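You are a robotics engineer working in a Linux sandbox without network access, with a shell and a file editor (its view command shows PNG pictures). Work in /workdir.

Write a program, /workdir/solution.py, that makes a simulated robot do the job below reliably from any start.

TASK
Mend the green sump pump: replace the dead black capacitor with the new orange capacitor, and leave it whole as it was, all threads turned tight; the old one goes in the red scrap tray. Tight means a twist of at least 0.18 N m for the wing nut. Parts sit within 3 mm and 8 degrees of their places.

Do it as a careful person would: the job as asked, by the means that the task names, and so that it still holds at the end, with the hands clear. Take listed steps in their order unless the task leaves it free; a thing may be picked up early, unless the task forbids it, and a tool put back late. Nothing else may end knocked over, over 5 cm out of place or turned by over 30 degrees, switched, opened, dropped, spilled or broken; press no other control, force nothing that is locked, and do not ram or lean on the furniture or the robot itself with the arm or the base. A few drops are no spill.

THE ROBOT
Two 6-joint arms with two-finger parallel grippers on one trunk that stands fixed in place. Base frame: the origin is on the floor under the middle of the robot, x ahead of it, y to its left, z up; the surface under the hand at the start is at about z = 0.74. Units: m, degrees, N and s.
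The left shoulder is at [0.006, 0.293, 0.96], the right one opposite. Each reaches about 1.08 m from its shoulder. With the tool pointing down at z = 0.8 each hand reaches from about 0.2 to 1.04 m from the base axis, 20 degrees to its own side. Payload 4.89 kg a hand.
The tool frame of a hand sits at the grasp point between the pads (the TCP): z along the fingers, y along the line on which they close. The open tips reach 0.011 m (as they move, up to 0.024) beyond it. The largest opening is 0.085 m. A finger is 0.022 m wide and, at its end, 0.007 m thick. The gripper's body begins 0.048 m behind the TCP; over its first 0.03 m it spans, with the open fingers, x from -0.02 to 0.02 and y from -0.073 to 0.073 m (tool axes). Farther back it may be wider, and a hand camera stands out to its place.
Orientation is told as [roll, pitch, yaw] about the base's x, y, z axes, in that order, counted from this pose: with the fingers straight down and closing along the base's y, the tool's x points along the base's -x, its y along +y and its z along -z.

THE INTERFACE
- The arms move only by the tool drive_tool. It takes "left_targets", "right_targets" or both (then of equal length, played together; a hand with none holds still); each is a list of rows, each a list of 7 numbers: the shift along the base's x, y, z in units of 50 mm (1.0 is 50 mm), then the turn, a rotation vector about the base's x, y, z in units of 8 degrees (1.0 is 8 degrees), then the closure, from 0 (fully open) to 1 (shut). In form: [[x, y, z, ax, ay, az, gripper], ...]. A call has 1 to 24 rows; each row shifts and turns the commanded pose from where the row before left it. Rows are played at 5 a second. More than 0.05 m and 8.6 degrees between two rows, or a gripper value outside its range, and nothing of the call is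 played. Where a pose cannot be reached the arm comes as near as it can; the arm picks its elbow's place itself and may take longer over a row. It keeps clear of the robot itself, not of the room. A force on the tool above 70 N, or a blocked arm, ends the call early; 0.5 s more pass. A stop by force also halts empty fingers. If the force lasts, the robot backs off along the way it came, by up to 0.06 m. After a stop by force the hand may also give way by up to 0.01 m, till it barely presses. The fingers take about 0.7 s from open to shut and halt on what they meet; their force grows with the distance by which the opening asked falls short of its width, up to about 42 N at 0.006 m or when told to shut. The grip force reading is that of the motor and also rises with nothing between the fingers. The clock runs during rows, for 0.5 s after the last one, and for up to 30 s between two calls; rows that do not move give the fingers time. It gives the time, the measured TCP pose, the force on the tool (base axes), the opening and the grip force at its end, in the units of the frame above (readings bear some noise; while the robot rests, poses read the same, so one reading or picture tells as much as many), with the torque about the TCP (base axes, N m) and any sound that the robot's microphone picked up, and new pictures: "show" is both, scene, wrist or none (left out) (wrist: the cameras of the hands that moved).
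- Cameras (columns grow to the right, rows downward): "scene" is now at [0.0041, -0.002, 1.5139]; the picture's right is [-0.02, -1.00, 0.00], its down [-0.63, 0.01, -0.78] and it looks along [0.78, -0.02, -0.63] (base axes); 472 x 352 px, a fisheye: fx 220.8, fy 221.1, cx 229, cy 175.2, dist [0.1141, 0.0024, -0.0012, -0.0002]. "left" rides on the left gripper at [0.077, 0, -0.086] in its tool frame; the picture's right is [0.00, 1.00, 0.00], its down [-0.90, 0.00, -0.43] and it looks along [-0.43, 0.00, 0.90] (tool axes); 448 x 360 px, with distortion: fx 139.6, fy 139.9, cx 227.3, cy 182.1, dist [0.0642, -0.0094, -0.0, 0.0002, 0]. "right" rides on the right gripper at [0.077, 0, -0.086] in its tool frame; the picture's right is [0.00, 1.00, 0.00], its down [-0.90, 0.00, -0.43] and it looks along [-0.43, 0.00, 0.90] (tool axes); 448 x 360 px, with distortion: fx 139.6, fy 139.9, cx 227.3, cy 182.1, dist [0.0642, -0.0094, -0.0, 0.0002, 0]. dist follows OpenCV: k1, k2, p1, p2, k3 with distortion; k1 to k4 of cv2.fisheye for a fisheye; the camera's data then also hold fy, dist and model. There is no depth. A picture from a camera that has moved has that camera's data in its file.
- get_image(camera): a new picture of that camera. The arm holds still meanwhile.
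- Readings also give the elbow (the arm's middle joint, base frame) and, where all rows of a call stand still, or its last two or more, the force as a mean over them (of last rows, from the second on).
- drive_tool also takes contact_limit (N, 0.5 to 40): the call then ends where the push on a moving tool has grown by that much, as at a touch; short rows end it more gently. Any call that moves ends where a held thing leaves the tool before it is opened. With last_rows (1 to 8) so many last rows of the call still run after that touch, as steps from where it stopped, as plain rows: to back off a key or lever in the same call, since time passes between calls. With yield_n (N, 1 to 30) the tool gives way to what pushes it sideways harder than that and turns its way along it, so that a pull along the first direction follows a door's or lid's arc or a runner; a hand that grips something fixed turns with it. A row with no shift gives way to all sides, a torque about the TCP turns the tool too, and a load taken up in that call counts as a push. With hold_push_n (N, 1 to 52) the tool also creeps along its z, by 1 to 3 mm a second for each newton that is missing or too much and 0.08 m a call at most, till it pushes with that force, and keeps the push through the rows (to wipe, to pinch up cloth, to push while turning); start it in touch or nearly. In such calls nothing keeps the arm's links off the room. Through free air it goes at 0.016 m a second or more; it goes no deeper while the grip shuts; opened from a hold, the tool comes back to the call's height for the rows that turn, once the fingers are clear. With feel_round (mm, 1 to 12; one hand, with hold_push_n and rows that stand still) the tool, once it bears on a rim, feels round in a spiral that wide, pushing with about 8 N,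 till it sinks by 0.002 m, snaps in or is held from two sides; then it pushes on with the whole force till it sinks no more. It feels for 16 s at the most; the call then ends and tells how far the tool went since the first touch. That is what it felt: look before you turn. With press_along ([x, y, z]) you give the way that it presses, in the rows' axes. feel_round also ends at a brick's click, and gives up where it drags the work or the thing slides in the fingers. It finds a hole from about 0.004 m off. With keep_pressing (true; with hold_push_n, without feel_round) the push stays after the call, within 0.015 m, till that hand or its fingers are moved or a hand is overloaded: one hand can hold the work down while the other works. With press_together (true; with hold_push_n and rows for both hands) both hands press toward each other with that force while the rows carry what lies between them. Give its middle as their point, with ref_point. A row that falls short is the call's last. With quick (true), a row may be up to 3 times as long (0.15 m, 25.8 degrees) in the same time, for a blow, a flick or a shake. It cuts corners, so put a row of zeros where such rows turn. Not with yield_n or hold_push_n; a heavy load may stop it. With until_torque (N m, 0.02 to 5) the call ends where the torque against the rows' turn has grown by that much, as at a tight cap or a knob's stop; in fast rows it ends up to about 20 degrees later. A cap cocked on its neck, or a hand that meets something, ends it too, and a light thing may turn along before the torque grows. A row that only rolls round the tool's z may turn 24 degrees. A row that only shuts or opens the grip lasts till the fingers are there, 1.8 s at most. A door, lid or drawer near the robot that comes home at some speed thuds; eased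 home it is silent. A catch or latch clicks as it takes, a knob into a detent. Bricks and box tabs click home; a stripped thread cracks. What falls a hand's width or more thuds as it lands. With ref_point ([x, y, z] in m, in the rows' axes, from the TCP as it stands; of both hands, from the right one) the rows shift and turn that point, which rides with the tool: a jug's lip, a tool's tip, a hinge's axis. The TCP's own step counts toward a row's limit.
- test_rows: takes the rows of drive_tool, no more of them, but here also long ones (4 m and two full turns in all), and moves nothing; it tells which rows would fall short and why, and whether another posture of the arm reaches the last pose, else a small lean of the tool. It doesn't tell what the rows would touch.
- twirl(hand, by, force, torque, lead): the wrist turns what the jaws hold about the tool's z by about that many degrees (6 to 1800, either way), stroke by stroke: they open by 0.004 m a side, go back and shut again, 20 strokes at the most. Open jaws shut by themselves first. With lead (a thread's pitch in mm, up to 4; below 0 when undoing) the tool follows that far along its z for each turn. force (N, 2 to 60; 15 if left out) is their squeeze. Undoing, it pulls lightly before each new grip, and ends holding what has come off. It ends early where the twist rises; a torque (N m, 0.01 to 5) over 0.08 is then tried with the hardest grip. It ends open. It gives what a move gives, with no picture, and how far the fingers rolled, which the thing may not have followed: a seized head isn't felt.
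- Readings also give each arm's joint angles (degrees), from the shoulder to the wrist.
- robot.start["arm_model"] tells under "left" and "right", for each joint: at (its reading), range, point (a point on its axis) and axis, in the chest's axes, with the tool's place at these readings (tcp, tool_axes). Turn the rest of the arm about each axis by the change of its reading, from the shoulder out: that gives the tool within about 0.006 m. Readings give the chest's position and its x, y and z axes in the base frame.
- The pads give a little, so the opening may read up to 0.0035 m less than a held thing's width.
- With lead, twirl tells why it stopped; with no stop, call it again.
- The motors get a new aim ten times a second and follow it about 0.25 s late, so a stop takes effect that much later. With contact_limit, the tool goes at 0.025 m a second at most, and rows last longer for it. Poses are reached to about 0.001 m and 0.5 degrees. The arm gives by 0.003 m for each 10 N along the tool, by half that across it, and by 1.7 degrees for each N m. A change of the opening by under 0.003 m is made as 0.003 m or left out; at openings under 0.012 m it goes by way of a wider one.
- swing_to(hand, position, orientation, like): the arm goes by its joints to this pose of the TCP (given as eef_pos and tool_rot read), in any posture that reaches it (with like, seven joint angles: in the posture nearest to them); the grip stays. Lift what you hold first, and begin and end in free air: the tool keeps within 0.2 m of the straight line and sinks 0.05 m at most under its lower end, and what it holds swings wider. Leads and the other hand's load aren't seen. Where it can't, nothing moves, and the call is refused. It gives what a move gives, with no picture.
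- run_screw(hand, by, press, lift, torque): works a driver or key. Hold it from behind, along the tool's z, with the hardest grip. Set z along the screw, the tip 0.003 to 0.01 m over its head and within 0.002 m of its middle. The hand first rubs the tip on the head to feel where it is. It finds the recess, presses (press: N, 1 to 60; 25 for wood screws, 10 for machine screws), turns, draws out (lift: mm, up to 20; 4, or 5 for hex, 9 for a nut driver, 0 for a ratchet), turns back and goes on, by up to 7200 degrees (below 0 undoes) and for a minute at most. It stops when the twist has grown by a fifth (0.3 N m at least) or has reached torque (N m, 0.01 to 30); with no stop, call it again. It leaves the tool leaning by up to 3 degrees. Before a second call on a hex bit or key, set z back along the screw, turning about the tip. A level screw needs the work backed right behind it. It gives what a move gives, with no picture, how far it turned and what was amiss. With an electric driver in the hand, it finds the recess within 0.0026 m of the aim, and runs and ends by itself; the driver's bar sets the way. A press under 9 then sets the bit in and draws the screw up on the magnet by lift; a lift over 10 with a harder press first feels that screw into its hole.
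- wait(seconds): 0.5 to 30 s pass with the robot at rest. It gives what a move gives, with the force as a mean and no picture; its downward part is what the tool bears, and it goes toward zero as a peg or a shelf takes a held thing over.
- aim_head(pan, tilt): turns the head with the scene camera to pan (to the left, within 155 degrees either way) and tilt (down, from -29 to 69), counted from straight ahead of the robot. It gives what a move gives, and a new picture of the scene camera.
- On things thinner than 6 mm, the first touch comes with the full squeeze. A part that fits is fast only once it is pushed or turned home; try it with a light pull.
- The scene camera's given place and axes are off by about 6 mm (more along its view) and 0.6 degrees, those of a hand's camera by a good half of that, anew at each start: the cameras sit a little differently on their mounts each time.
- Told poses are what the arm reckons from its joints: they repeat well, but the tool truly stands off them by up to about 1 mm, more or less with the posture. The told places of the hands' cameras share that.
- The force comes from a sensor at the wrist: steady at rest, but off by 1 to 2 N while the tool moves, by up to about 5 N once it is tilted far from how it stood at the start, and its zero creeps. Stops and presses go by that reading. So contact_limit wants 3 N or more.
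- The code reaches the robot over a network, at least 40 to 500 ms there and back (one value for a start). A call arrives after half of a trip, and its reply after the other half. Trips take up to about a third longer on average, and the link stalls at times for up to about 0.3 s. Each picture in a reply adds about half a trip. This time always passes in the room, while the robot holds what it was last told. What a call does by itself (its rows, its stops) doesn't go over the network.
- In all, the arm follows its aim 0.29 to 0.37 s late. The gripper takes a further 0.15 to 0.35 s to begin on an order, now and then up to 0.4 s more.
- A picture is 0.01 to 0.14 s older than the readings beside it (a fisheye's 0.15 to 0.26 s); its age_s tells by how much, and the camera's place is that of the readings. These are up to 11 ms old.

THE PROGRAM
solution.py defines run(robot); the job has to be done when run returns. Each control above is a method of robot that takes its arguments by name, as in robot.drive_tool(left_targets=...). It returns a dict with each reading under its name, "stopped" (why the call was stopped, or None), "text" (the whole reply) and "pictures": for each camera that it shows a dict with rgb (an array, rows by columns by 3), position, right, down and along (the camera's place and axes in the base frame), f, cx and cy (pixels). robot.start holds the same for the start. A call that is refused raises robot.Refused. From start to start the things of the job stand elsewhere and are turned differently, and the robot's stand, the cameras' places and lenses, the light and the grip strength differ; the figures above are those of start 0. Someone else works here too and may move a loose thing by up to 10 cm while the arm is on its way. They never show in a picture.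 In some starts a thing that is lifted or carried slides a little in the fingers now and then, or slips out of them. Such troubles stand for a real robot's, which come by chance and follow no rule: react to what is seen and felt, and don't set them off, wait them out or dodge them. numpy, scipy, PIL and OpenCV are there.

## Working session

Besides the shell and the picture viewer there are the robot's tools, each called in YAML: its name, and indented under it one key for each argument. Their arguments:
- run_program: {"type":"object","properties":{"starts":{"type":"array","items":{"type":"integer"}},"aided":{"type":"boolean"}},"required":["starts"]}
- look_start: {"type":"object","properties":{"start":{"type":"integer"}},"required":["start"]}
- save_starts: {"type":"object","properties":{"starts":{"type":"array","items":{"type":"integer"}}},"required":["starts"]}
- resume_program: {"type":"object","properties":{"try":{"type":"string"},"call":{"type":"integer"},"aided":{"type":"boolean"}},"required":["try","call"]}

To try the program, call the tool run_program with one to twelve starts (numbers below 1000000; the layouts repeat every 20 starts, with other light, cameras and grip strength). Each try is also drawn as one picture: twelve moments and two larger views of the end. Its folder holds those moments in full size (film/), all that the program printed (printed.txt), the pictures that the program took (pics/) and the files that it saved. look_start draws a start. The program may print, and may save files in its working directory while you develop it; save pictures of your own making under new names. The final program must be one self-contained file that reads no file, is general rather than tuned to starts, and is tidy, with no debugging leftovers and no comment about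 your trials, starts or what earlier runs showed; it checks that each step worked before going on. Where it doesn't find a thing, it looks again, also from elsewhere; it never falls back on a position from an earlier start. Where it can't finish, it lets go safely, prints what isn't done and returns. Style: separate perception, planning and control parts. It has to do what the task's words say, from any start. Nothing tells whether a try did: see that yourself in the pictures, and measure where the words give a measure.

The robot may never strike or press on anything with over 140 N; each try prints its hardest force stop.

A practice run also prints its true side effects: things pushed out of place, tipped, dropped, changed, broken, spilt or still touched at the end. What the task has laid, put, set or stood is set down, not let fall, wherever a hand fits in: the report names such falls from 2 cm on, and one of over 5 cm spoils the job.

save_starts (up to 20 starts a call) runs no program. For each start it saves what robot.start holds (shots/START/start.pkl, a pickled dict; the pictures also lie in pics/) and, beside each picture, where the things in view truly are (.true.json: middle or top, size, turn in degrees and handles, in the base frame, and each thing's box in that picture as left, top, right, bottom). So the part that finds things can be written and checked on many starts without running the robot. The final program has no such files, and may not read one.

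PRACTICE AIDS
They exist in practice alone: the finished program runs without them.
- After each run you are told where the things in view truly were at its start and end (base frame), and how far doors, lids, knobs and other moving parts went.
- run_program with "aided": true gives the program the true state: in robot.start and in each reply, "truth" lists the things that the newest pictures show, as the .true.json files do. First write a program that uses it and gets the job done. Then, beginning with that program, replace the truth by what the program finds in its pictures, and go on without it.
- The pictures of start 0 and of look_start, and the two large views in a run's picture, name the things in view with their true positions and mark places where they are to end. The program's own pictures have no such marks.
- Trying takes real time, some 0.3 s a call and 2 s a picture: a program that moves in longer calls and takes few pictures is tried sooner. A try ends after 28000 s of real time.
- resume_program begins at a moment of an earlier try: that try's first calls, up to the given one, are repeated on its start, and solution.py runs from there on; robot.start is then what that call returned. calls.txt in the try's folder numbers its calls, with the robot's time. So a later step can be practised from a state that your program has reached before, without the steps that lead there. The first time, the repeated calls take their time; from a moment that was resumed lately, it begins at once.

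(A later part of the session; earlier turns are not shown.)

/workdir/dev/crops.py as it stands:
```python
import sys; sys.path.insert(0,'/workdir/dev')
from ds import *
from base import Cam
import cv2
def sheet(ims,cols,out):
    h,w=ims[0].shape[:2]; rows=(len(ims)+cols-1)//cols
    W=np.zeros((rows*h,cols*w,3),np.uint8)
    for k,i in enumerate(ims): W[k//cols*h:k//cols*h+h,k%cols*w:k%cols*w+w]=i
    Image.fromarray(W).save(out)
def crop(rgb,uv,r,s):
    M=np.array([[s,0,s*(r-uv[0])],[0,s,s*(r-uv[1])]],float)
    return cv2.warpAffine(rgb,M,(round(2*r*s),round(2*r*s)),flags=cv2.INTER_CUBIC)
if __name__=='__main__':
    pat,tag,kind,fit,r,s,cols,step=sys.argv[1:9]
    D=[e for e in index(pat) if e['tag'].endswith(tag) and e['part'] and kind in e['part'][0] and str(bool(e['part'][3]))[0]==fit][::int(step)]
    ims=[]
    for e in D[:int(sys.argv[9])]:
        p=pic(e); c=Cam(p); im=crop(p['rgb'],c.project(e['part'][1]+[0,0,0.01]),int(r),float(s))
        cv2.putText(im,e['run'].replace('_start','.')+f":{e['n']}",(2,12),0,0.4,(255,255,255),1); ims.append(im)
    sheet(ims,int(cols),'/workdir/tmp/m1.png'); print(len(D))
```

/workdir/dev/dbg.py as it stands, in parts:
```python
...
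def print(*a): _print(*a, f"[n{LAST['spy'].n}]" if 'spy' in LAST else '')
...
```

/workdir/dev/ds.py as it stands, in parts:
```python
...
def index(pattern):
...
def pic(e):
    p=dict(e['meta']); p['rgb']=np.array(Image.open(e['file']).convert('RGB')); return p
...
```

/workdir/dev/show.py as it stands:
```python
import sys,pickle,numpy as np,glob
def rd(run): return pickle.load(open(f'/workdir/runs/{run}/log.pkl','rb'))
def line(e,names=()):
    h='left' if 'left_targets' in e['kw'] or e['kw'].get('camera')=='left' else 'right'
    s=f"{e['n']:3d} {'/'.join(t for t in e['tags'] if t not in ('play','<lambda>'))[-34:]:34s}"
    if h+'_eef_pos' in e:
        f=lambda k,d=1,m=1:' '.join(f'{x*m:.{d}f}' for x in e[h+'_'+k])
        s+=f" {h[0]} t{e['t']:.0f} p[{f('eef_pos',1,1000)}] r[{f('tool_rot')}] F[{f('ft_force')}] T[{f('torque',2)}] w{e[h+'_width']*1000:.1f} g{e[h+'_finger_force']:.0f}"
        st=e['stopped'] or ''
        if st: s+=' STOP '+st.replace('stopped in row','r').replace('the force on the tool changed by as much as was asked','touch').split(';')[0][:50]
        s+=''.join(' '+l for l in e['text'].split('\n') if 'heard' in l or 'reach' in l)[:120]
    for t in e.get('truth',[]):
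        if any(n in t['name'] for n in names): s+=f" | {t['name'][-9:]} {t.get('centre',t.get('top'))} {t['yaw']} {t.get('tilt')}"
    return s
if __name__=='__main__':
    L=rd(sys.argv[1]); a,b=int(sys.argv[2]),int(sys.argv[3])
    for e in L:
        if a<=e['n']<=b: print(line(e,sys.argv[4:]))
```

```bash
cd /workdir; python3 dev/show.py 023_start48 149 170 black | grep -v '/look' | cut -c1-200; python3 dev/show.py 023_start60 138 160 cushion | grep -v '/look'| cut -c1-200;  python3 dev/slides.py '023*' | cut -c1-150
```

```text
149 ersist/scrap/fetch/take/grip/lower r t413 p[745.2 -30.7 905.6] r[0.4 0.1 -90.3] F[0.7 -0.1 0.4] T[0.02 0.07 0.01] w50.5 g0
150 persist/scrap/fetch/take/grip      r t414 p[745.2 -30.6 905.8] r[0.4 0.1 -90.4] F[0.6 -0.1 0.2] T[-0.02 0.05 0.00] w30.1 g37
151 persist/scrap/lift                 r t418 p[744.8 -30.6 995.1] r[0.4 0.1 -90.4] F[0.3 0.0 -1.2] T[-0.03 0.04 -0.01] w30.1 g36
152 persist/scrap/carry/travel         r t421 p[638.3 187.4 996.5] r[0.0 0.0 -75.2] F[0.4 -1.1 -1.0] T[0.13 0.03 -0.01] w10.5 g2 STOP r 13 (right hand): the held thing left the tool heard: thud, thud
153 persist/recover/free_hand          r t422 p[638.6 187.6 996.5] r[0.0 -0.1 -75.1] F[0.1 0.0 -0.8] T[0.00 -0.01 -0.01] w40.0 g0
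154 persist/recover/free_hand/rise     r t424 p[638.0 187.8 1036.7] r[0.0 -0.1 -75.1] F[0.7 -0.6 -1.6] T[0.07 0.09 -0.01] w40.0 g0
155 persist/recover/search/travel      r t428 p[578.1 77.4 1050.1] r[0.1 -0.1 0.1] F[0.7 0.5 -0.7] T[-0.07 0.08 -0.01] w85.3 g0
157 persist/recover/search/travel      r t430 p[709.4 129.7 1050.0] r[0.1 -0.1 0.1] F[1.0 -0.2 -1.1] T[0.03 0.11 -0.01] w85.3 g0 | capacitor [0.688, -0.103, 0.755] -177.0 90
159 t/scrap/fetch/take/use/rest/travel r t435 p[360.1 -309.8 1169.3] r[0.1 -0.1 0.1] F[0.6 0.4 -1.1] T[-0.05 0.08 -0.01] w85.3 g0 | capacitor [0.688, -0.103, 0.755] -177.0 90
160 st/scrap/fetch/take/measure/travel l t440 p[752.9 355.5 854.0] r[0.1 0.0 -34.0] F[-0.4 0.4 1.0] T[-0.04 -0.03 0.00] w50.5 g0 | capacitor [0.688, -0.103, 0.755] -177.0 90
162 st/scrap/fetch/take/measure/travel l t444 p[846.1 426.9 853.9] r[0.2 -0.1 57.9] F[-0.8 -0.1 1.0] T[0.02 -0.09 0.00] w50.5 g0 | capacitor [0.688, -0.103, 0.755] -177.0 90
164 rsist/scrap/fetch/take/grip/travel l t447 p[855.5 422.9 853.8] r[0.1 0.1 -89.9] F[-0.2 0.2 0.7] T[-0.02 0.01 0.00] w50.5 g0 | capacitor [0.688, -0.103, 0.755] -177.0 90
165 persist/scrap/fetch/take/grip      l t448 p[855.5 422.9 853.9] r[0.1 0.1 -89.9] F[0.0 -0.2 0.4] T[0.03 0.05 0.00] w50.5 g0 | capacitor [0.688, -0.103, 0.755] -177.0 90
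166 ersist/scrap/fetch/take/grip/lower l t452 p[855.9 423.7 804.4] r[0.0 0.1 -89.9] F[0.2 -0.4 1.9] T[0.07 0.12 0.00] w50.5 g1 STOP r 16 (left hand): touch | capacitor [0.688, -0.103, 0.755] -177.0 90
167 persist/recover/free_hand          l t453 p[855.9 423.7 804.4] r[0.0 0.1 -89.9] F[0.2 0.0 1.4] T[0.01 0.05 0.01] w58.3 g0 | capacitor [0.688, -0.103, 0.755] -177.0 90
168 persist/recover/free_hand/rise     l t455 p[855.7 423.6 844.3] r[0.0 0.1 -89.9] F[0.7 -0.6 0.1] T[0.11 0.12 -0.02] w58.3 g0 | capacitor [0.688, -0.103, 0.755] -177.0 90
169 persist/recover/search/travel      l t459 p[836.1 423.6 1049.9] r[0.1 -0.1 -0.4] F[0.3 -0.1 0.6] T[0.03 0.07 0.00] w85.3 g0 | capacitor [0.688, -0.103, 0.755] -177.0 90
138 ersist/remove/park/take/grip/lower r t393 p[845.1 -129.6 926.2] r[-0.1 -0.1 -89.6] F[0.1 0.1 0.2] T[-0.01 -0.01 0.02] w59.6 g0
139 persist/remove/park/take/grip      r t394 p[845.1 -129.6 926.3] r[-0.1 -0.1 -89.6] F[-0.1 0.0 0.3] T[0.00 -0.02 0.02] w38.9 g12
140 persist/remove/park/lift           r t397 p[845.1 -129.1 970.3] r[0.0 0.0 -89.6] F[0.5 -0.8 -0.6] T[0.11 0.05 0.00] w38.9 g12
141 /remove/park/set_down/carry/travel r t401 p[574.9 -169.9 903.4] r[-0.2 -0.1 -89.6] F[0.2 0.2 0.0] T[-0.06 0.01 0.03] w35.7 g0 STOP r 19 (right hand): the held thing left the tool heard: thud
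142 persist/recover/free_hand          r t402 p[574.9 -169.9 903.7] r[-0.1 0.0 -89.6] F[0.3 0.3 -0.6] T[-0.05 0.01 0.02] w43.7 g0
143 persist/recover/free_hand/rise     r t404 p[575.0 -170.2 943.6] r[0.0 0.0 -89.6] F[0.0 -0.6 0.6] T[0.08 -0.04 -0.01] w43.7 g0
144 persist/recover/search/travel      r t408 p[554.4 -169.7 1049.7] r[0.1 0.2 0.1] F[-0.1 0.3 -1.0] T[-0.05 -0.03 0.00] w85.3 g0
146 persist/recover/search/travel      r t410 p[515.0 -59.8 1049.8] r[0.1 0.1 0.1] F[0.4 0.1 -0.7] T[-0.02 0.04 0.02] w85.3 g0 | shion cap [0.54, -0.304, 0.746] 13.0 180
148 rsist/scrap/fetch/take/grip/travel r t414 p[845.1 -129.6 955.1] r[-0.1 0.2 -89.9] F[-0.6 -0.1 -0.6] T[-0.01 -0.11 0.02] w85.3 g0 | shion cap [0.54, -0.304, 0.746] 13.0 180
149 persist/scrap/fetch/take/grip      r t416 p[845.2 -129.6 955.0] r[-0.1 0.2 -89.9] F[-0.5 -0.2 -0.6] T[0.04 -0.10 0.02] w50.4 g0 | shion cap [0.54, -0.304, 0.746] 13.0 180
150 ersist/scrap/fetch/take/grip/lower r t420 p[845.2 -129.4 905.8] r[-0.1 0.2 -89.9] F[0.1 0.0 -0.1] T[-0.01 -0.01 0.02] w50.4 g0 | shion cap [0.54, -0.304, 0.746] 13.0 180
151 persist/scrap/fetch/take/grip      r t421 p[845.2 -129.3 905.9] r[-0.1 0.2 -89.9] F[-0.1 0.0 0.2] T[-0.01 -0.04 0.02] w30.0 g44 | shion cap [0.54, -0.304, 0.746] 13.0 180
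152 persist/scrap/lift                 r t424 p[844.9 -129.2 995.2] r[-0.1 0.2 -89.9] F[0.1 -0.5 -0.9] T[0.04 -0.01 0.00] w30.0 g43 | shion cap [0.54, -0.304, 0.746] 13.0 180
153 persist/scrap/carry/travel         r t429 p[741.9 99.2 884.2] r[0.0 0.2 -75.1] F[0.0 -0.2 0.1] T[0.02 -0.01 0.01] w30.0 g44 | shion cap [0.54, -0.304, 0.746] 13.0 180
155 ersist/scrap/set_down/carry/travel r t432 p[743.3 104.3 824.0] r[0.0 0.2 -75.1] F[0.0 -0.2 -0.2] T[0.02 -0.01 0.02] w30.0 g45
156 persist/scrap/set_down/lower       r t435 p[743.6 103.5 794.0] r[0.0 0.2 -75.1] F[-0.6 -0.3 0.3] T[0.03 -0.11 0.02] w30.0 g44 STOP r 15 (right hand): touch
157 persist/scrap/set_down/release     r t437 p[743.6 103.5 794.0] r[0.0 0.2 -75.1] F[-0.6 -0.3 0.0] T[0.01 -0.10 0.02] w50.4 g0
158 ersist/scrap/set_down/release/rise r t439 p[742.8 103.4 842.8] r[0.0 0.2 -75.1] F[0.0 0.2 -0.8] T[-0.03 -0.01 0.01] w50.4 g0
160 st/refit/fetch/take/measure/travel r t445 p[747.8 -242.1 977.1] r[0.0 -0.4 164.7] F[0.8 -0.3 -0.6] T[0.04 0.11 0.01] w50.4 g0
023_start47 195 t559 refit/feel_in/lower cushion cap [-0.3  0.5 -1.2] tilt 1 6 w 0.0389 g 7.9 z 0.929 , as far along as the tool got
023_start48 41 t115 remove/put_aside/set_down/carry/travel wing nut [-153.6  -64.6   14.9] tilt 0 0 w 0.0 g 29.8 z 0.962 d pose is now the measured on
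023_start48 120 t344 remove/park/set_down/carry/travel cover [-0.1  0.1  1.9] tilt 0 0 w 0.0115 g 37.3 z 0.872 
023_start49 240 t609 refit/carry/travel cover [-0.1 -0.5  3.6] tilt 0 0 w 0.0115 g 34.7 z 1.031 
023_start49 298 t759 refit/carry/travel wing nut [-0.6 -0.6 -1.2] tilt 0 5 w 0.0316 g 35.3 z 0.973 
023_start53 191 t496 refit/feel_in/lower cushion cap [0.7 0.6 0.4] tilt 0 14 w 0.0387 g 7.2 z 0.928 , as far along as the tool got
023_start60 109 t321 remove/put_aside/set_down/carry/travel wing nut [-0.4  0.1 -2.2] tilt 0 7 w 0.0315 g 43.5 z 0.831 
023_start60 196 t517 refit/feel_in/lower cushion cap [ 0.4 -0.4 -2.5] tilt 180 180 w 0.0363 g 1.8 z 0.932 , as far along as the tool got
023_start60 199 t522 refit/feel_in/lower cushion cap [ 0.3 -0.1 -3.1] tilt 180 180 w 0.0363 g 2.0 z 0.93 , as far along as the tool got
023_start60 366 t799 refit/carry/travel clamp bar [ 0.4 -0.2  3.1] tilt 0 0 w 0.0141 g 43.8 z 0.965 
023_start79 119 t365 remove/park/set_down/carry/travel cover [0.4 0.1 3.7] tilt 0 0 w 0.0116 g 35.9 z 0.926 
```

```bash
cd /workdir; python3 - <<'E'
import sys; sys.path.insert(0,'/workdir/dev')
from crops import *
D=[e for e in index('023_start48') if 152<e['n']<166]+[e for e in index('023_start60') if 141<e['n']<230 and e['part'][0]=='cushion cap']
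print([(e['n'],e['tag'][-12:]) for e in D])
sheet([pic(e)['rgb'] for e in D[:9]],3,'/workdir/tmp/m1.png')
E
```

```text
[(156, 'cover/search'), (158, 'cover/search'), (161, 'take/measure'), (163, 'take/measure'), (145, 'cover/search'), (147, 'cover/search'), (184, 'take/measure'), (186, 'take/measure'), (190, 'fit/load_sag'), (194, 'fit/load_sag')]
```

View /workdir/tmp/m1.png

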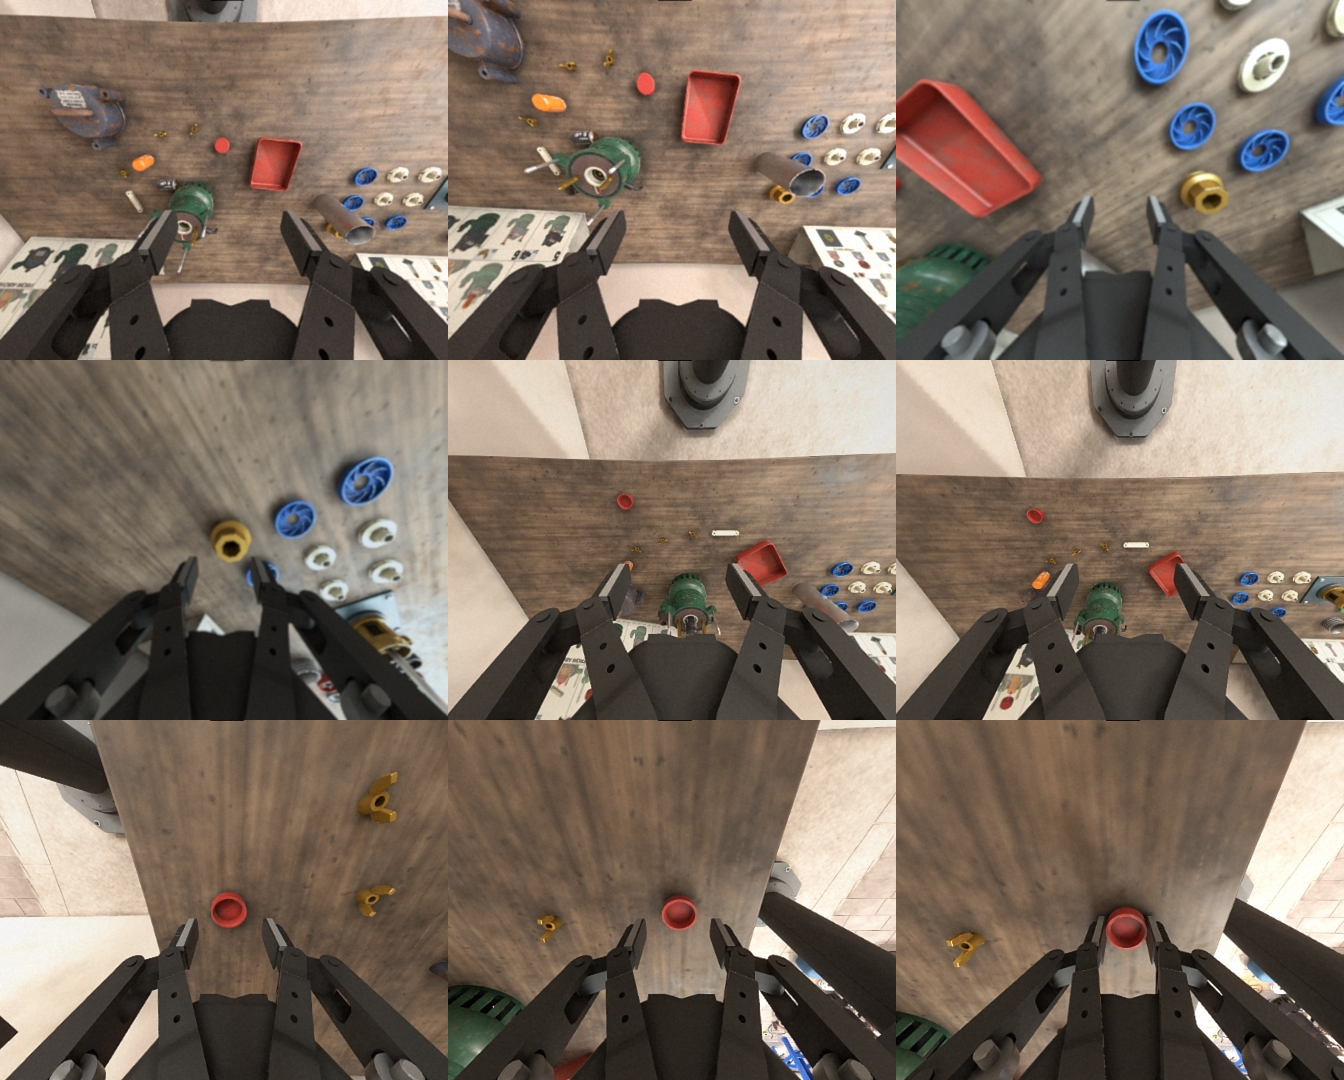

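```bash
cd /workdir && ls && wc -l src/*.py dev/*.py && cat dev/mk.sh && cat src/a_head.py
```

```text
dev
pics
runs
shots
solution.py
src
start0
tab.py
tmp
   145 src/a_head.py
   310 src/b_perception.py
   290 src/c_planning.py
   137 src/d_arm.py
   589 src/e_job.py
    21 dev/acc.py
    29 dev/base.py
    20 dev/crops.py
    41 dev/dbg.py
    22 dev/ds.py
    40 dev/e1.py
    13 dev/mont.py
    46 dev/p0.py
    24 dev/per.py
    18 dev/show.py
    18 dev/slides.py
    31 dev/stub.py
    20 dev/t1.py
    12 dev/t10.py
    32 dev/t2.py
    23 dev/t3.py
    14 dev/t4.py
     9 dev/t5.py
    17 dev/t6.py
    20 dev/t7.py
    18 dev/t8.py
    11 dev/t9.py
    33 dev/t_carry.py
    47 dev/xl.py
  2050 total
#!/bin/bash
cd /workdir
case $1 in
 stub) cat src/a_head.py dev/stub.py src/c_planning.py src/d_arm.py src/e_job.py dev/dbg.py > solution.py;;
 dev) cat src/a_head.py src/b_perception.py src/c_planning.py src/d_arm.py src/e_job.py > solution.py; echo "LAST = {}" >> solution.py; cat dev/dbg.py >> solution.py;;
 final) cat src/a_head.py src/b_perception.py src/c_planning.py src/d_arm.py src/e_job.py > solution.py;;
esac
python3 -c "import solution" && echo built
"""Replaces the run capacitor of the sump pump and puts the pump together again.

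The file has four parts: what is known of the robot and the pump, perception (pictures to poses),
planning (grasps, parking places, routes) and control (arm motions and the steps of the job).
Lengths are in metres and angles in degrees, in the robot's base frame unless said otherwise.
"""
from dataclasses import dataclass
from itertools import permutations, product

import cv2
import numpy as np
from scipy.spatial.transform import Rotation

# ======================================================================================
# What is known of the robot and of the pump
# ======================================================================================

TABLE = 0.74
UP = np.array([0.0, 0.0, 1.0])
FULL_OPENING = 0.085
ARM_AXIS = {'left': np.array([0.06, 0.42]), 'right': np.array([0.06, -0.42])}
REST = {'left': np.array([0.36, 0.31, 1.17]), 'right': np.array([0.36, -0.31, 1.17])}
ROLL_RANGE = 168.0
WRIST = 0.242             # from the TCP back to the middle of the wrist


@dataclass(frozen=True)
class Kind:
    """Measures of one kind of part. Its yaw is that of the axis along which the pads lie."""
    name: str
    height: float
    radius: float           # of its footprint
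    period: float           # turn after which it looks the same; 0 for a round part
    width: float = 0.0      # between the pads
    tips: float = 0.0       # height of the fingertips over its foot when it is gripped
    opening: float = 0.0    # of the jaws on the way down
    seat: float = 0.0       # height of its foot over the table when it is in the pump
    entry: float = 0.0      # how far over that it first meets the pump
    play: float = 0.0       # a touch within this height of the seat means that it has gone in
    draw: float = 0.0       # straight lift that takes it clear of the pump
    press: float = 0.0      # N with which it is pushed home
    squeeze: float = 0.0    # opening that is asked to grip it; more than 0 for a part that gives


NUT = Kind('wing nut', 0.020, 0.016, 180, 0.0316, 0.0020, 0.048, 0.186, 0.006, 0.0025, 0.030)
COVER = Kind('cover', 0.0893, 0.080, 360, 0.0116, 0.0605, 0.066, 0.132, 0.060, 0.0120, 0.075, 8.0)
BAR = Kind('clamp bar', 0.008, 0.040, 180, 0.0139, 0.0012, 0.034, 0.175, 0.008, 0.0055, 0.030, 34.0)
CAP = Kind('cushion cap', 0.013, 0.020, 0, 0.0389, 0.0015, 0.060, 0.162, 0.009, 0.0040, 0.045, 6.0, 0.036)
OLD = Kind('dead capacitor', 0.055, 0.015, 0, 0.0297, 0.0260, 0.050, 0.116, 0.020, 0.0100, 0.090)
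NEW = Kind('new capacitor', 0.055, 0.015, 0, 0.0297, 0.0260, 0.050, 0.116, 0.020, 0.0100, 0.090, 14.0)
TRAY = Kind('scrap tray', 0.030, 0.088, 180)


@dataclass(frozen=True)
class Lying:
    """How a part lies when it has tipped over, and how it is stood up again."""
    tilt: float
    along: float            # how far from its foot the jaws take it
    pitches: tuple = ()     # of the hand, at the grip and at the release


LYING = {NUT: Lying(98.0, 0.016, (8.0, -58.0)), NEW: Lying(90.0, 0.036, (35.0, -55.0)), OLD: Lying(90.0, 0.028)}

STUD_CIRCLE = 0.068
STUD_TURNS = 6.0          # turns of a wing nut between tight and free
PITCH = 0.001
NUT_TIGHT = NUT.seat - STUD_TURNS * PITCH
TRAY_FLOOR = 0.004
TRAY_HALF = np.array([0.052, 0.067])
TIGHT_TORQUE = 0.30       # N m, well over the 0.18 that is asked


@dataclass(eq=False)
class Part:
    """A part, where it was last seen, and where it belongs in the pump."""
    kind: Kind
    pos: np.ndarray = None        # middle of its foot
    yaw: float = 0.0
    tilt: float = 0.0             # toward its yaw, if it has tipped over
    home: np.ndarray = None
    fitted: bool = False
    turns: float = 0.0            # of a wing nut, counted from tight

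    def point(self, along):
        """The point on its axis that is so far from its foot."""
        return self.pos + attitude(self.yaw, self.tilt)[:, 2] * along

    @property
    def middle(self):
        return self.point(self.kind.height / 2)

    def adopt(self, sighting):
        self.pos, self.yaw, self.tilt = sighting.pos, sighting.yaw, sighting.tilt


class Failure(Exception):
    """The job can't be finished."""


class Mishap(Exception):
    """A step went wrong and may be tried again."""


def wrap(angle, period=360.0):
    return (angle + period / 2) % period - period / 2


def unit(angle):
    return np.array([np.cos(np.radians(angle)), np.sin(np.radians(angle)), 0.0])


def bearing(vector):
    return float(np.degrees(np.arctan2(vector[1], vector[0])))


def flat_distance(a, b):
    return float(np.hypot(a[0] - b[0], a[1] - b[1]))


def at_height(point, z):
    return np.array([point[0], point[1], z], float)


def about_z(angle):
    cos, sin, _ = unit(angle)
    return np.array([[cos, -sin, 0.0], [sin, cos, 0.0], [0.0, 0.0, 1.0]])


def attitude(yaw, tilt):
    """Axes of a part that is turned by yaw and has tipped that way by tilt."""
    cos, sin = np.cos(np.radians(tilt)), np.sin(np.radians(tilt))
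    return about_z(yaw) @ np.array([[cos, 0.0, sin], [0.0, 1.0, 0.0], [-sin, 0.0, cos]])


def tool_axes(yaw, lean=(0.0, 0.0)):
    """Axes of a tool that is rolled by yaw and whose fingers lean along the level vector lean."""
    tilt = Rotation.from_rotvec([lean[1], -lean[0], 0.0], degrees=True).as_matrix()
    return tilt @ about_z(yaw) @ np.diag([-1.0, 1.0, -1.0])


def fingertip_reach(opening):
    """How far the fingertips stand beyond the TCP."""
    return float(np.interp(opening, [0, 0.015, 0.032, 0.05, 0.085], [0.024, 0.0243, 0.0235, 0.0207, 0.0108]))
```

```bash
cd /workdir && cat src/b_perception.py
```

```text
# ======================================================================================
# Perception
# ======================================================================================

def ramp(value, low, high):
    return np.clip((value - low) / (high - low), 0.0, 1.0)


# How much a pixel looks like a colour, from how much redder, yellower and lighter than the wood it is.
COLOURS = {
    'brass': lambda red, yellow, light, glare: ramp(yellow - red + 0.2 * np.maximum(light, 0), 0.05, 0.30)
    * ramp(red + 0.22 * light, 0.24, 0.14) * ramp(red, -0.30, -0.18),
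    'orange': lambda red, yellow, light, glare: ramp(red + 0.22 * light + 0.1 * yellow, 0.10, 0.34)
    * ramp(yellow, 0.0, 0.10),
    'red': lambda red, yellow, light, glare: ramp(red, 0.12, 0.48) * ramp(yellow, 0.25, 0.12),
    'green': lambda red, yellow, light, glare: ramp(red - yellow, -0.12, -0.36) * ramp(red, -0.15, -0.28),
    'white': lambda red, yellow, light, glare: ramp(light - glare, -0.05, 0.55) * ramp(np.abs(red - yellow), 0.30, 0.15),
    'steel': lambda red, yellow, light, glare: ramp(red + yellow, -0.02, -0.26) * ramp(light, -1.0, -0.7),
    'black': lambda red, yellow, light, glare: ramp(red, -0.36, -0.26) * ramp(red, 0.55, 0.35)
    * np.maximum(ramp(light, -0.15, -0.60), ramp(red + yellow, -0.08, -0.22) * ramp(light, 0.35, 0.15)),
    'hole': lambda red, yellow, light, glare: ramp(light, -0.1, -1.1),
    'wood': lambda red, yellow, light, glare: ramp(np.abs(red - yellow), 0.10, 0.06)
    * ramp(np.abs(red + yellow + 0.05), 0.28, 0.22) * ramp(np.abs(light - glare + 0.1), 0.55, 0.45),
}
COLOURS['bore'] = lambda *tones: 1 - COLOURS['brass'](*tones)
COLOURS['rust'] = lambda *tones: 1 - COLOURS['steel'](*tones)


def ring(radius, *heights, x=0.0, y=0.0):
    return np.array([(x, y, z) + radius * unit(angle) for z in heights for angle in range(0, 360, 20)])


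def block(xs, ys, zs):
    return np.array(list(product(xs, ys, zs)), float)


def wing(side):
    outline = ((0.0045, 0.002), (0.0075, 0.002), (0.0158, 0.0135), (0.0158, 0.020), (0.011, 0.020), (0.0045, 0.010))
    return np.array([(x, side * y, z) for x in (-0.00175, 0.00175) for y, z in outline])


def ears(colour, radius, height):
    return [(colour, ring(radius, height, x=x, y=y)) for x, y, _ in (STUD_CIRCLE * unit(a) for a in (30, 150, 270))]


HANDLE = ((0.033, 0.057), (0.030, 0.075), (0.020, 0.087), (0.008, 0.091))

# Each part as convex pieces of one colour, later ones hiding earlier ones. The last gives its own colour.
SHAPES = {
    NUT: [('brass', np.vstack([ring(0.0075, 0.0), ring(0.0055, 0.010)])), ('bore', ring(0.0028, 0.010)),
          ('brass', wing(1)), ('brass', wing(-1))],
    COVER: [*ears('hole', 0.0036, 0.048), ('steel', ring(0.047, 0.057)),
            ('rust', np.vstack([block((-x, x), (-0.0055, 0.0055), [z]) for x, z in HANDLE])),
            ('white', block((-0.023, 0.023), (0.0095, 0.0375), [0.057]))],
    BAR: [('white', np.vstack([ring(0.007, 0.008, x=x) for x in (-0.033, 0.033)]))],
    CAP: [('red', ring(0.0195, 0.0, 0.013))],
    OLD: [('black', ring(0.015, 0.0, 0.055))],
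    NEW: [('orange', ring(0.015, 0.0, 0.055))],
    TRAY: [('red', block((-0.055, 0.055), (-0.070, 0.070), (0.0, 0.030)))],
}
LEAST_QUALITY = {NUT: 0.33, COVER: 0.28, BAR: 0.40, CAP: 0.50, OLD: 0.22, NEW: 0.45, TRAY: 0.50}


def corners(kind, own=False):
    """All corners of a part's shape, or only those of the pieces that have its own colour."""
    return np.vstack([piece for name, piece in SHAPES[kind] if not own or name == SHAPES[kind][-1][0]])


def foot_height(kind, axes):
    """Height over the floor of the foot of a part that rests on it with these axes."""
    return max(0.0, -(corners(kind) @ axes[2]).min())


class View:
    """One picture: its camera, and its colours relative to the wood of the table."""

    def __init__(self, picture, shift=0.0):
        self.origin = np.asarray(picture['position'], float) + shift
        self.axes = np.array([picture['right'], picture['down'], picture['along']], float).T
        self.focal = np.array([picture['f'], picture.get('fy', picture['f'])], float)
        self.middle = np.array([picture['cx'], picture['cy']], float)
        terms = np.append(picture.get('dist', []), np.zeros(5))
        if picture.get('model') == 'fisheye':
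            self.angles = np.linspace(0.0, 1.5, 400)
            slope, terms = self.angles, terms[:4]
        else:
            self.angles = np.linspace(0.0, 1.15, 400)
            slope, terms = np.tan(self.angles), terms[[0, 1, 4]]
        self.radii = np.maximum.accumulate(slope * np.polyval([*terms[::-1], 1.0], slope ** 2))
        logs = np.log(cv2.GaussianBlur(np.asarray(picture['rgb'], np.float32), (0, 0), 0.6) + 8)
        self.size = np.array(logs.shape[1::-1])
        tones = np.dstack([logs[..., 0] - logs[..., 1], logs[..., 1] - logs[..., 2], logs.mean(axis=2)])
        red, yellow, light = np.moveaxis(tones - self._wood(tones), 2, 0)
        glare = cv2.medianBlur(np.uint8(ramp(light, -0.1, 0.9) * 255), 71) / 255 - 0.1
        self.tones = red, yellow, light, glare
        self._maps = {}

    def _wood(self, tones):
        pixels = np.mgrid[4:self.size[0]:8, 4:self.size[1]:8].reshape(2, -1).T
        x, y, _ = self.on_plane(pixels, TABLE).T
        samples = tones[pixels[:, 1], pixels[:, 0]]
        lit = samples[:, 2] > np.percentile(samples[:, 2], 75) - 0.8
        on_table = lit & (np.abs(x - 0.68) < 0.33) & (np.abs(y) < 0.45)
        return np.median(samples[on_table if on_table.sum() > 40 else lit], axis=0)

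    def project(self, points):
        local = (points - self.origin) @ self.axes
        aside = np.maximum(np.hypot(local[..., 0], local[..., 1]), 1e-9)
        radius = np.interp(np.arctan2(aside, local[..., 2]), self.angles, self.radii)
        return self.middle + self.focal * local[..., :2] * (radius / aside)[..., None]

    def rays(self, pixels):
        offset = (pixels - self.middle) / self.focal
        radius = np.maximum(np.linalg.norm(offset, axis=-1, keepdims=True), 1e-9)
        angle = np.interp(radius, self.radii, self.angles)
        return np.concatenate([offset / radius * np.sin(angle), np.cos(angle)], axis=-1) @ self.axes.T

    def on_plane(self, pixels, z):
        rays = self.rays(pixels)
        return self.origin + rays * (z - self.origin[2]) / np.minimum(rays[..., 2:], -1e-3)

    def area(self, points):
        return cv2.contourArea(cv2.convexHull(self.project(points).astype(np.float32)))

    def colour(self, name):
        if name not in self._maps:
            likeness = COLOURS[name](*self.tones).astype(np.float32)
            self._maps[name] = cv2.GaussianBlur(likeness, (0, 0), 0.7)
        return self._maps[name]

    def shows(self, name, points):
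        """Tells for each point whether the picture has that colour where the point would be."""
        pixels = np.rint(self.project(points)).astype(int)
        inside = np.all((pixels >= 0) & (pixels < self.size), axis=-1)
        column, row = np.moveaxis(np.clip(pixels, 0, self.size - 1), -1, 0)
        return inside & (self.colour(name)[row, column] > 0.5)

    def blobs(self, name):
        """Middles and areas of the patches that have that colour."""
        mask = cv2.morphologyEx((self.colour(name) > 0.45).astype(np.uint8), cv2.MORPH_CLOSE, np.ones((3, 3)))
        _, _, stats, middles = cv2.connectedComponentsWithStats(mask)
        return zip(middles[1:], stats[1:, cv2.CC_STAT_AREA])


@dataclass
class Sighting:
    """A part as a picture shows it."""
    pos: np.ndarray
    yaw: float
    tilt: float
    quality: float
    eye: np.ndarray     # where the camera was


class Match:
    """Draws a shape into a patch of a picture, and rates how well the colours agree."""

    def __init__(self, view, shape, points):
        self.view, self.shape = view, shape
        self.names = list(dict.fromkeys(name for name, _ in shape))
        self.vertices = np.vstack([vertices for _, vertices in shape])
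        self.breaks = np.cumsum([len(vertices) for _, vertices in shape])[:-1]
        pixels = view.project(points)
        self.corner = pixels.min(axis=0) - 5
        extent = pixels.max(axis=0) + 5 - self.corner
        self.zoom = min(4.0, 260 / extent.max())
        warp = np.hstack([np.eye(2), -self.corner[:, None]]) * self.zoom
        self.canvas = tuple(int(length) for length in extent * self.zoom)
        self.maps = [cv2.warpAffine(view.colour(name), warp, self.canvas, borderValue=0.4) for name in self.names]
        self.gains = [likeness - cv2.GaussianBlur(likeness, (0, 0), 3 * self.zoom) + 0.15 * (likeness - 0.5)
                      for likeness in self.maps]

    def draw(self, pos, axes):
        pixels = (self.view.project(pos + self.vertices @ axes.T) - self.corner) * self.zoom
        labels = np.full(self.canvas[::-1], 255, np.uint8)
        for (name, _), piece in zip(self.shape, np.split(np.rint(pixels * 16).astype(np.int32), self.breaks)):
            cv2.fillConvexPoly(labels, cv2.convexHull(piece), self.names.index(name), shift=4)
        return labels

    def score(self, pos, axes):
        labels = self.draw(pos, axes)
        return sum(float(gain[labels == k].sum()) for k, gain in enumerate(self.gains))

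    def quality(self, pos, axes):
        """How much more of the shape's own colour there is within its outline than just around it."""
        labels, own = self.draw(pos, axes), self.names.index(self.shape[-1][0])
        inside = labels == own
        gap = cv2.distanceTransform((~inside).astype(np.uint8), cv2.DIST_L2, 3) / self.zoom
        around = (gap > 1.0) & (gap < 4.5)
        if not inside.any() or not around.any():
            return 0.0
        return float(self.maps[own][inside].mean() - self.maps[own][around].mean())


def climb(score, start, steps, halvings):
    """Pattern search for the highest score."""
    best, top = np.array(start, float), score(np.array(start, float))
    moves = [sign * move for move in np.diag(steps) if move.any() for sign in (1, -1)]
    for scale in 0.5 ** np.arange(halvings):
        for _ in range(6):
            before = top
            for move in moves:
                value = score(best + move * scale)
                if value > top:
                    best, top = best + move * scale, value
            if top == before:
                break
    return top, best


def fit_part(view, kind, middle, floor, tilt):
    """Best pose, at this tilt and on a floor of this height, of a part whose own colour is seen about middle."""
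    shape = [piece for piece in SHAPES[kind] if not tilt or piece[0] != 'bore']
    vertices, own = (corners(kind, own) @ attitude(0.0, tilt).T for own in (False, True))
    pivot = (own.min(axis=0) + own.max(axis=0)) / 2
    z = floor + foot_height(kind, attitude(0.0, tilt))
    x, y, _ = view.on_plane(middle, z + pivot[2])
    span = np.linalg.norm((vertices - pivot)[:, :2], axis=1).max()
    match = Match(view, shape, ring(1.1 * span + 0.010, floor, z + vertices[:, 2].max(), x=x, y=y))

    def pose(state):
        x, y, yaw, scale = state
        return np.array([x, y, z + pivot[2]]) - scale * about_z(yaw) @ pivot, scale * attitude(yaw, tilt)

    def score(state):
        return match.score(*pose(state)) if abs(state[3] - 1) < 0.1 else -np.inf

    period = 360 if tilt else kind.period
    turn = 8.0 if period else 0.0
    tries = [climb(score, (x, y, yaw, 1.0), (0.003, 0.003, turn, 0.0), 1) for yaw in range(0, max(period, 1), 30)]
    tries = [climb(score, state, (0.0015, 0.0015, turn / 2, 0.04), 5)
             for _, state in sorted(tries, key=lambda found: -found[0])[:2]]
    top, state = max(tries, key=lambda found: found[0])
    pos, axes = pose(state)
    return top / match.zoom ** 2, Sighting(at_height(pos, z), wrap(state[2]), tilt, match.quality(pos, axes), view.origin)


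def sightings(view, kind, near, yaw, radius, may_lie=False):
    """Parts of this kind within radius of near, on a floor of its height. The nearest comes first."""
    own = corners(kind, own=True)
    centre = (own.min(axis=0) + own.max(axis=0)) / 2
    middles = [view.project(near + about_z(yaw) @ centre)]
    for middle, area in view.blobs(SHAPES[kind][-1][0]):
        spot = view.on_plane(middle, near[2] + centre[2])
        if flat_distance(spot, near) < radius + kind.radius and 0.2 < area / view.area(spot + own - centre) < 3.0:
            middles.append(middle)
    tilts = (0.0, LYING[kind].tilt) if may_lie and kind in LYING else (0.0,)
    fits = [max((fit_part(view, kind, middle, near[2], tilt) for tilt in tilts), key=lambda fit: fit[0])[1]
            for middle in middles if np.all((middle >= 0) & (middle < view.size))]
    fits = [seen for seen in fits if seen.quality > LEAST_QUALITY[kind] and flat_distance(seen.pos, near) < radius]
    return sorted(fits, key=lambda seen: flat_distance(seen.pos, near) - 0.05 * seen.quality)


def agreed(seen):
    """The best of the sightings that a picture taken from elsewhere bears out; None if there is none."""
    def worth(sighting):
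        return sighting.quality - 0.3 * np.linalg.norm(sighting.pos - sighting.eye)

    pairs = [(2 * worth(a) + worth(b), a) for a, b in permutations(seen, 2)
             if np.linalg.norm(a.eye - b.eye) > 0.08 and a.tilt == b.tilt and flat_distance(a.pos, b.pos) < 0.025]
    return max(pairs, key=lambda pair: pair[0])[1] if pairs else None


def merged(looks, period):
    """One sighting from two (sighting, tool axes) between which the hand has rolled, and the camera's offset."""
    (one, one_axes), (other, other_axes) = looks
    offset = np.append(np.linalg.solve((one_axes - other_axes)[:2, :2], (one.pos - other.pos)[:2]), 0.0)
    pos = at_height(other.pos - other_axes @ offset, other.pos[2])
    yaw = other.yaw + wrap(one.yaw - other.yaw, period or 360) / 2
    return Sighting(pos, yaw, other.tilt, other.quality, other.eye), offset


def find_pump(view):
    """Foot of the pump, roughly, from its green body; None if the picture doesn't show it."""
    fits = []
    for middle, area in view.blobs('green'):
        x, y, _ = view.on_plane(middle, TABLE + 0.04)
        if 0.3 < x < 1.1 and abs(y) < 0.7:
            fits.append((abs(np.log(area / view.area(ring(0.045, TABLE, TABLE + 0.10, x=x, y=y)))), x, y))
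    return np.array([*min(fits)[1:], TABLE]) if fits and min(fits)[0] < 0.9 else None


def stud_circle(studs):
    """Foot and yaw of the pump from the places of its three studs."""
    centre = at_height(np.mean(studs, axis=0), TABLE)
    return centre, bearing(sum(about_z(-120 * k) @ (stud - centre) for k, stud in enumerate(studs)))


def pump_pose(view, rough):
    """Foot and yaw of the closed pump, from its cover and wing nuts; None if the picture doesn't show them."""
    for cover in sightings(view, COVER, rough + UP * COVER.seat, 0.0, 0.10):
        studs = [cover.pos + STUD_CIRCLE * unit(cover.yaw - 90 + 120 * k) for k in range(3)]
        nuts = [sightings(view, NUT, at_height(stud, TABLE + NUT_TIGHT), 0.0, 0.015) for stud in studs]
        if all(nuts):
            return stud_circle([seen[0].pos for seen in nuts])
    return None


def sag(view, kind, pos, axes, down):
    """How far along down a held part is seen to be from the pose that it should have."""
    vertices = pos + corners(kind) @ axes.T
    match = Match(view, SHAPES[kind], np.vstack([vertices - 0.005 * down, vertices + 0.02 * down]))

    def score(state):
        return match.score(pos + state[0] * down + state[1] * axes[:, 1], axes)

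    tries = [climb(score, (depth, 0.0), (0.002, 0.001), 4) for depth in (0.0, 0.006, 0.012)]
    return float(max(tries, key=lambda found: found[0])[1][0])
```

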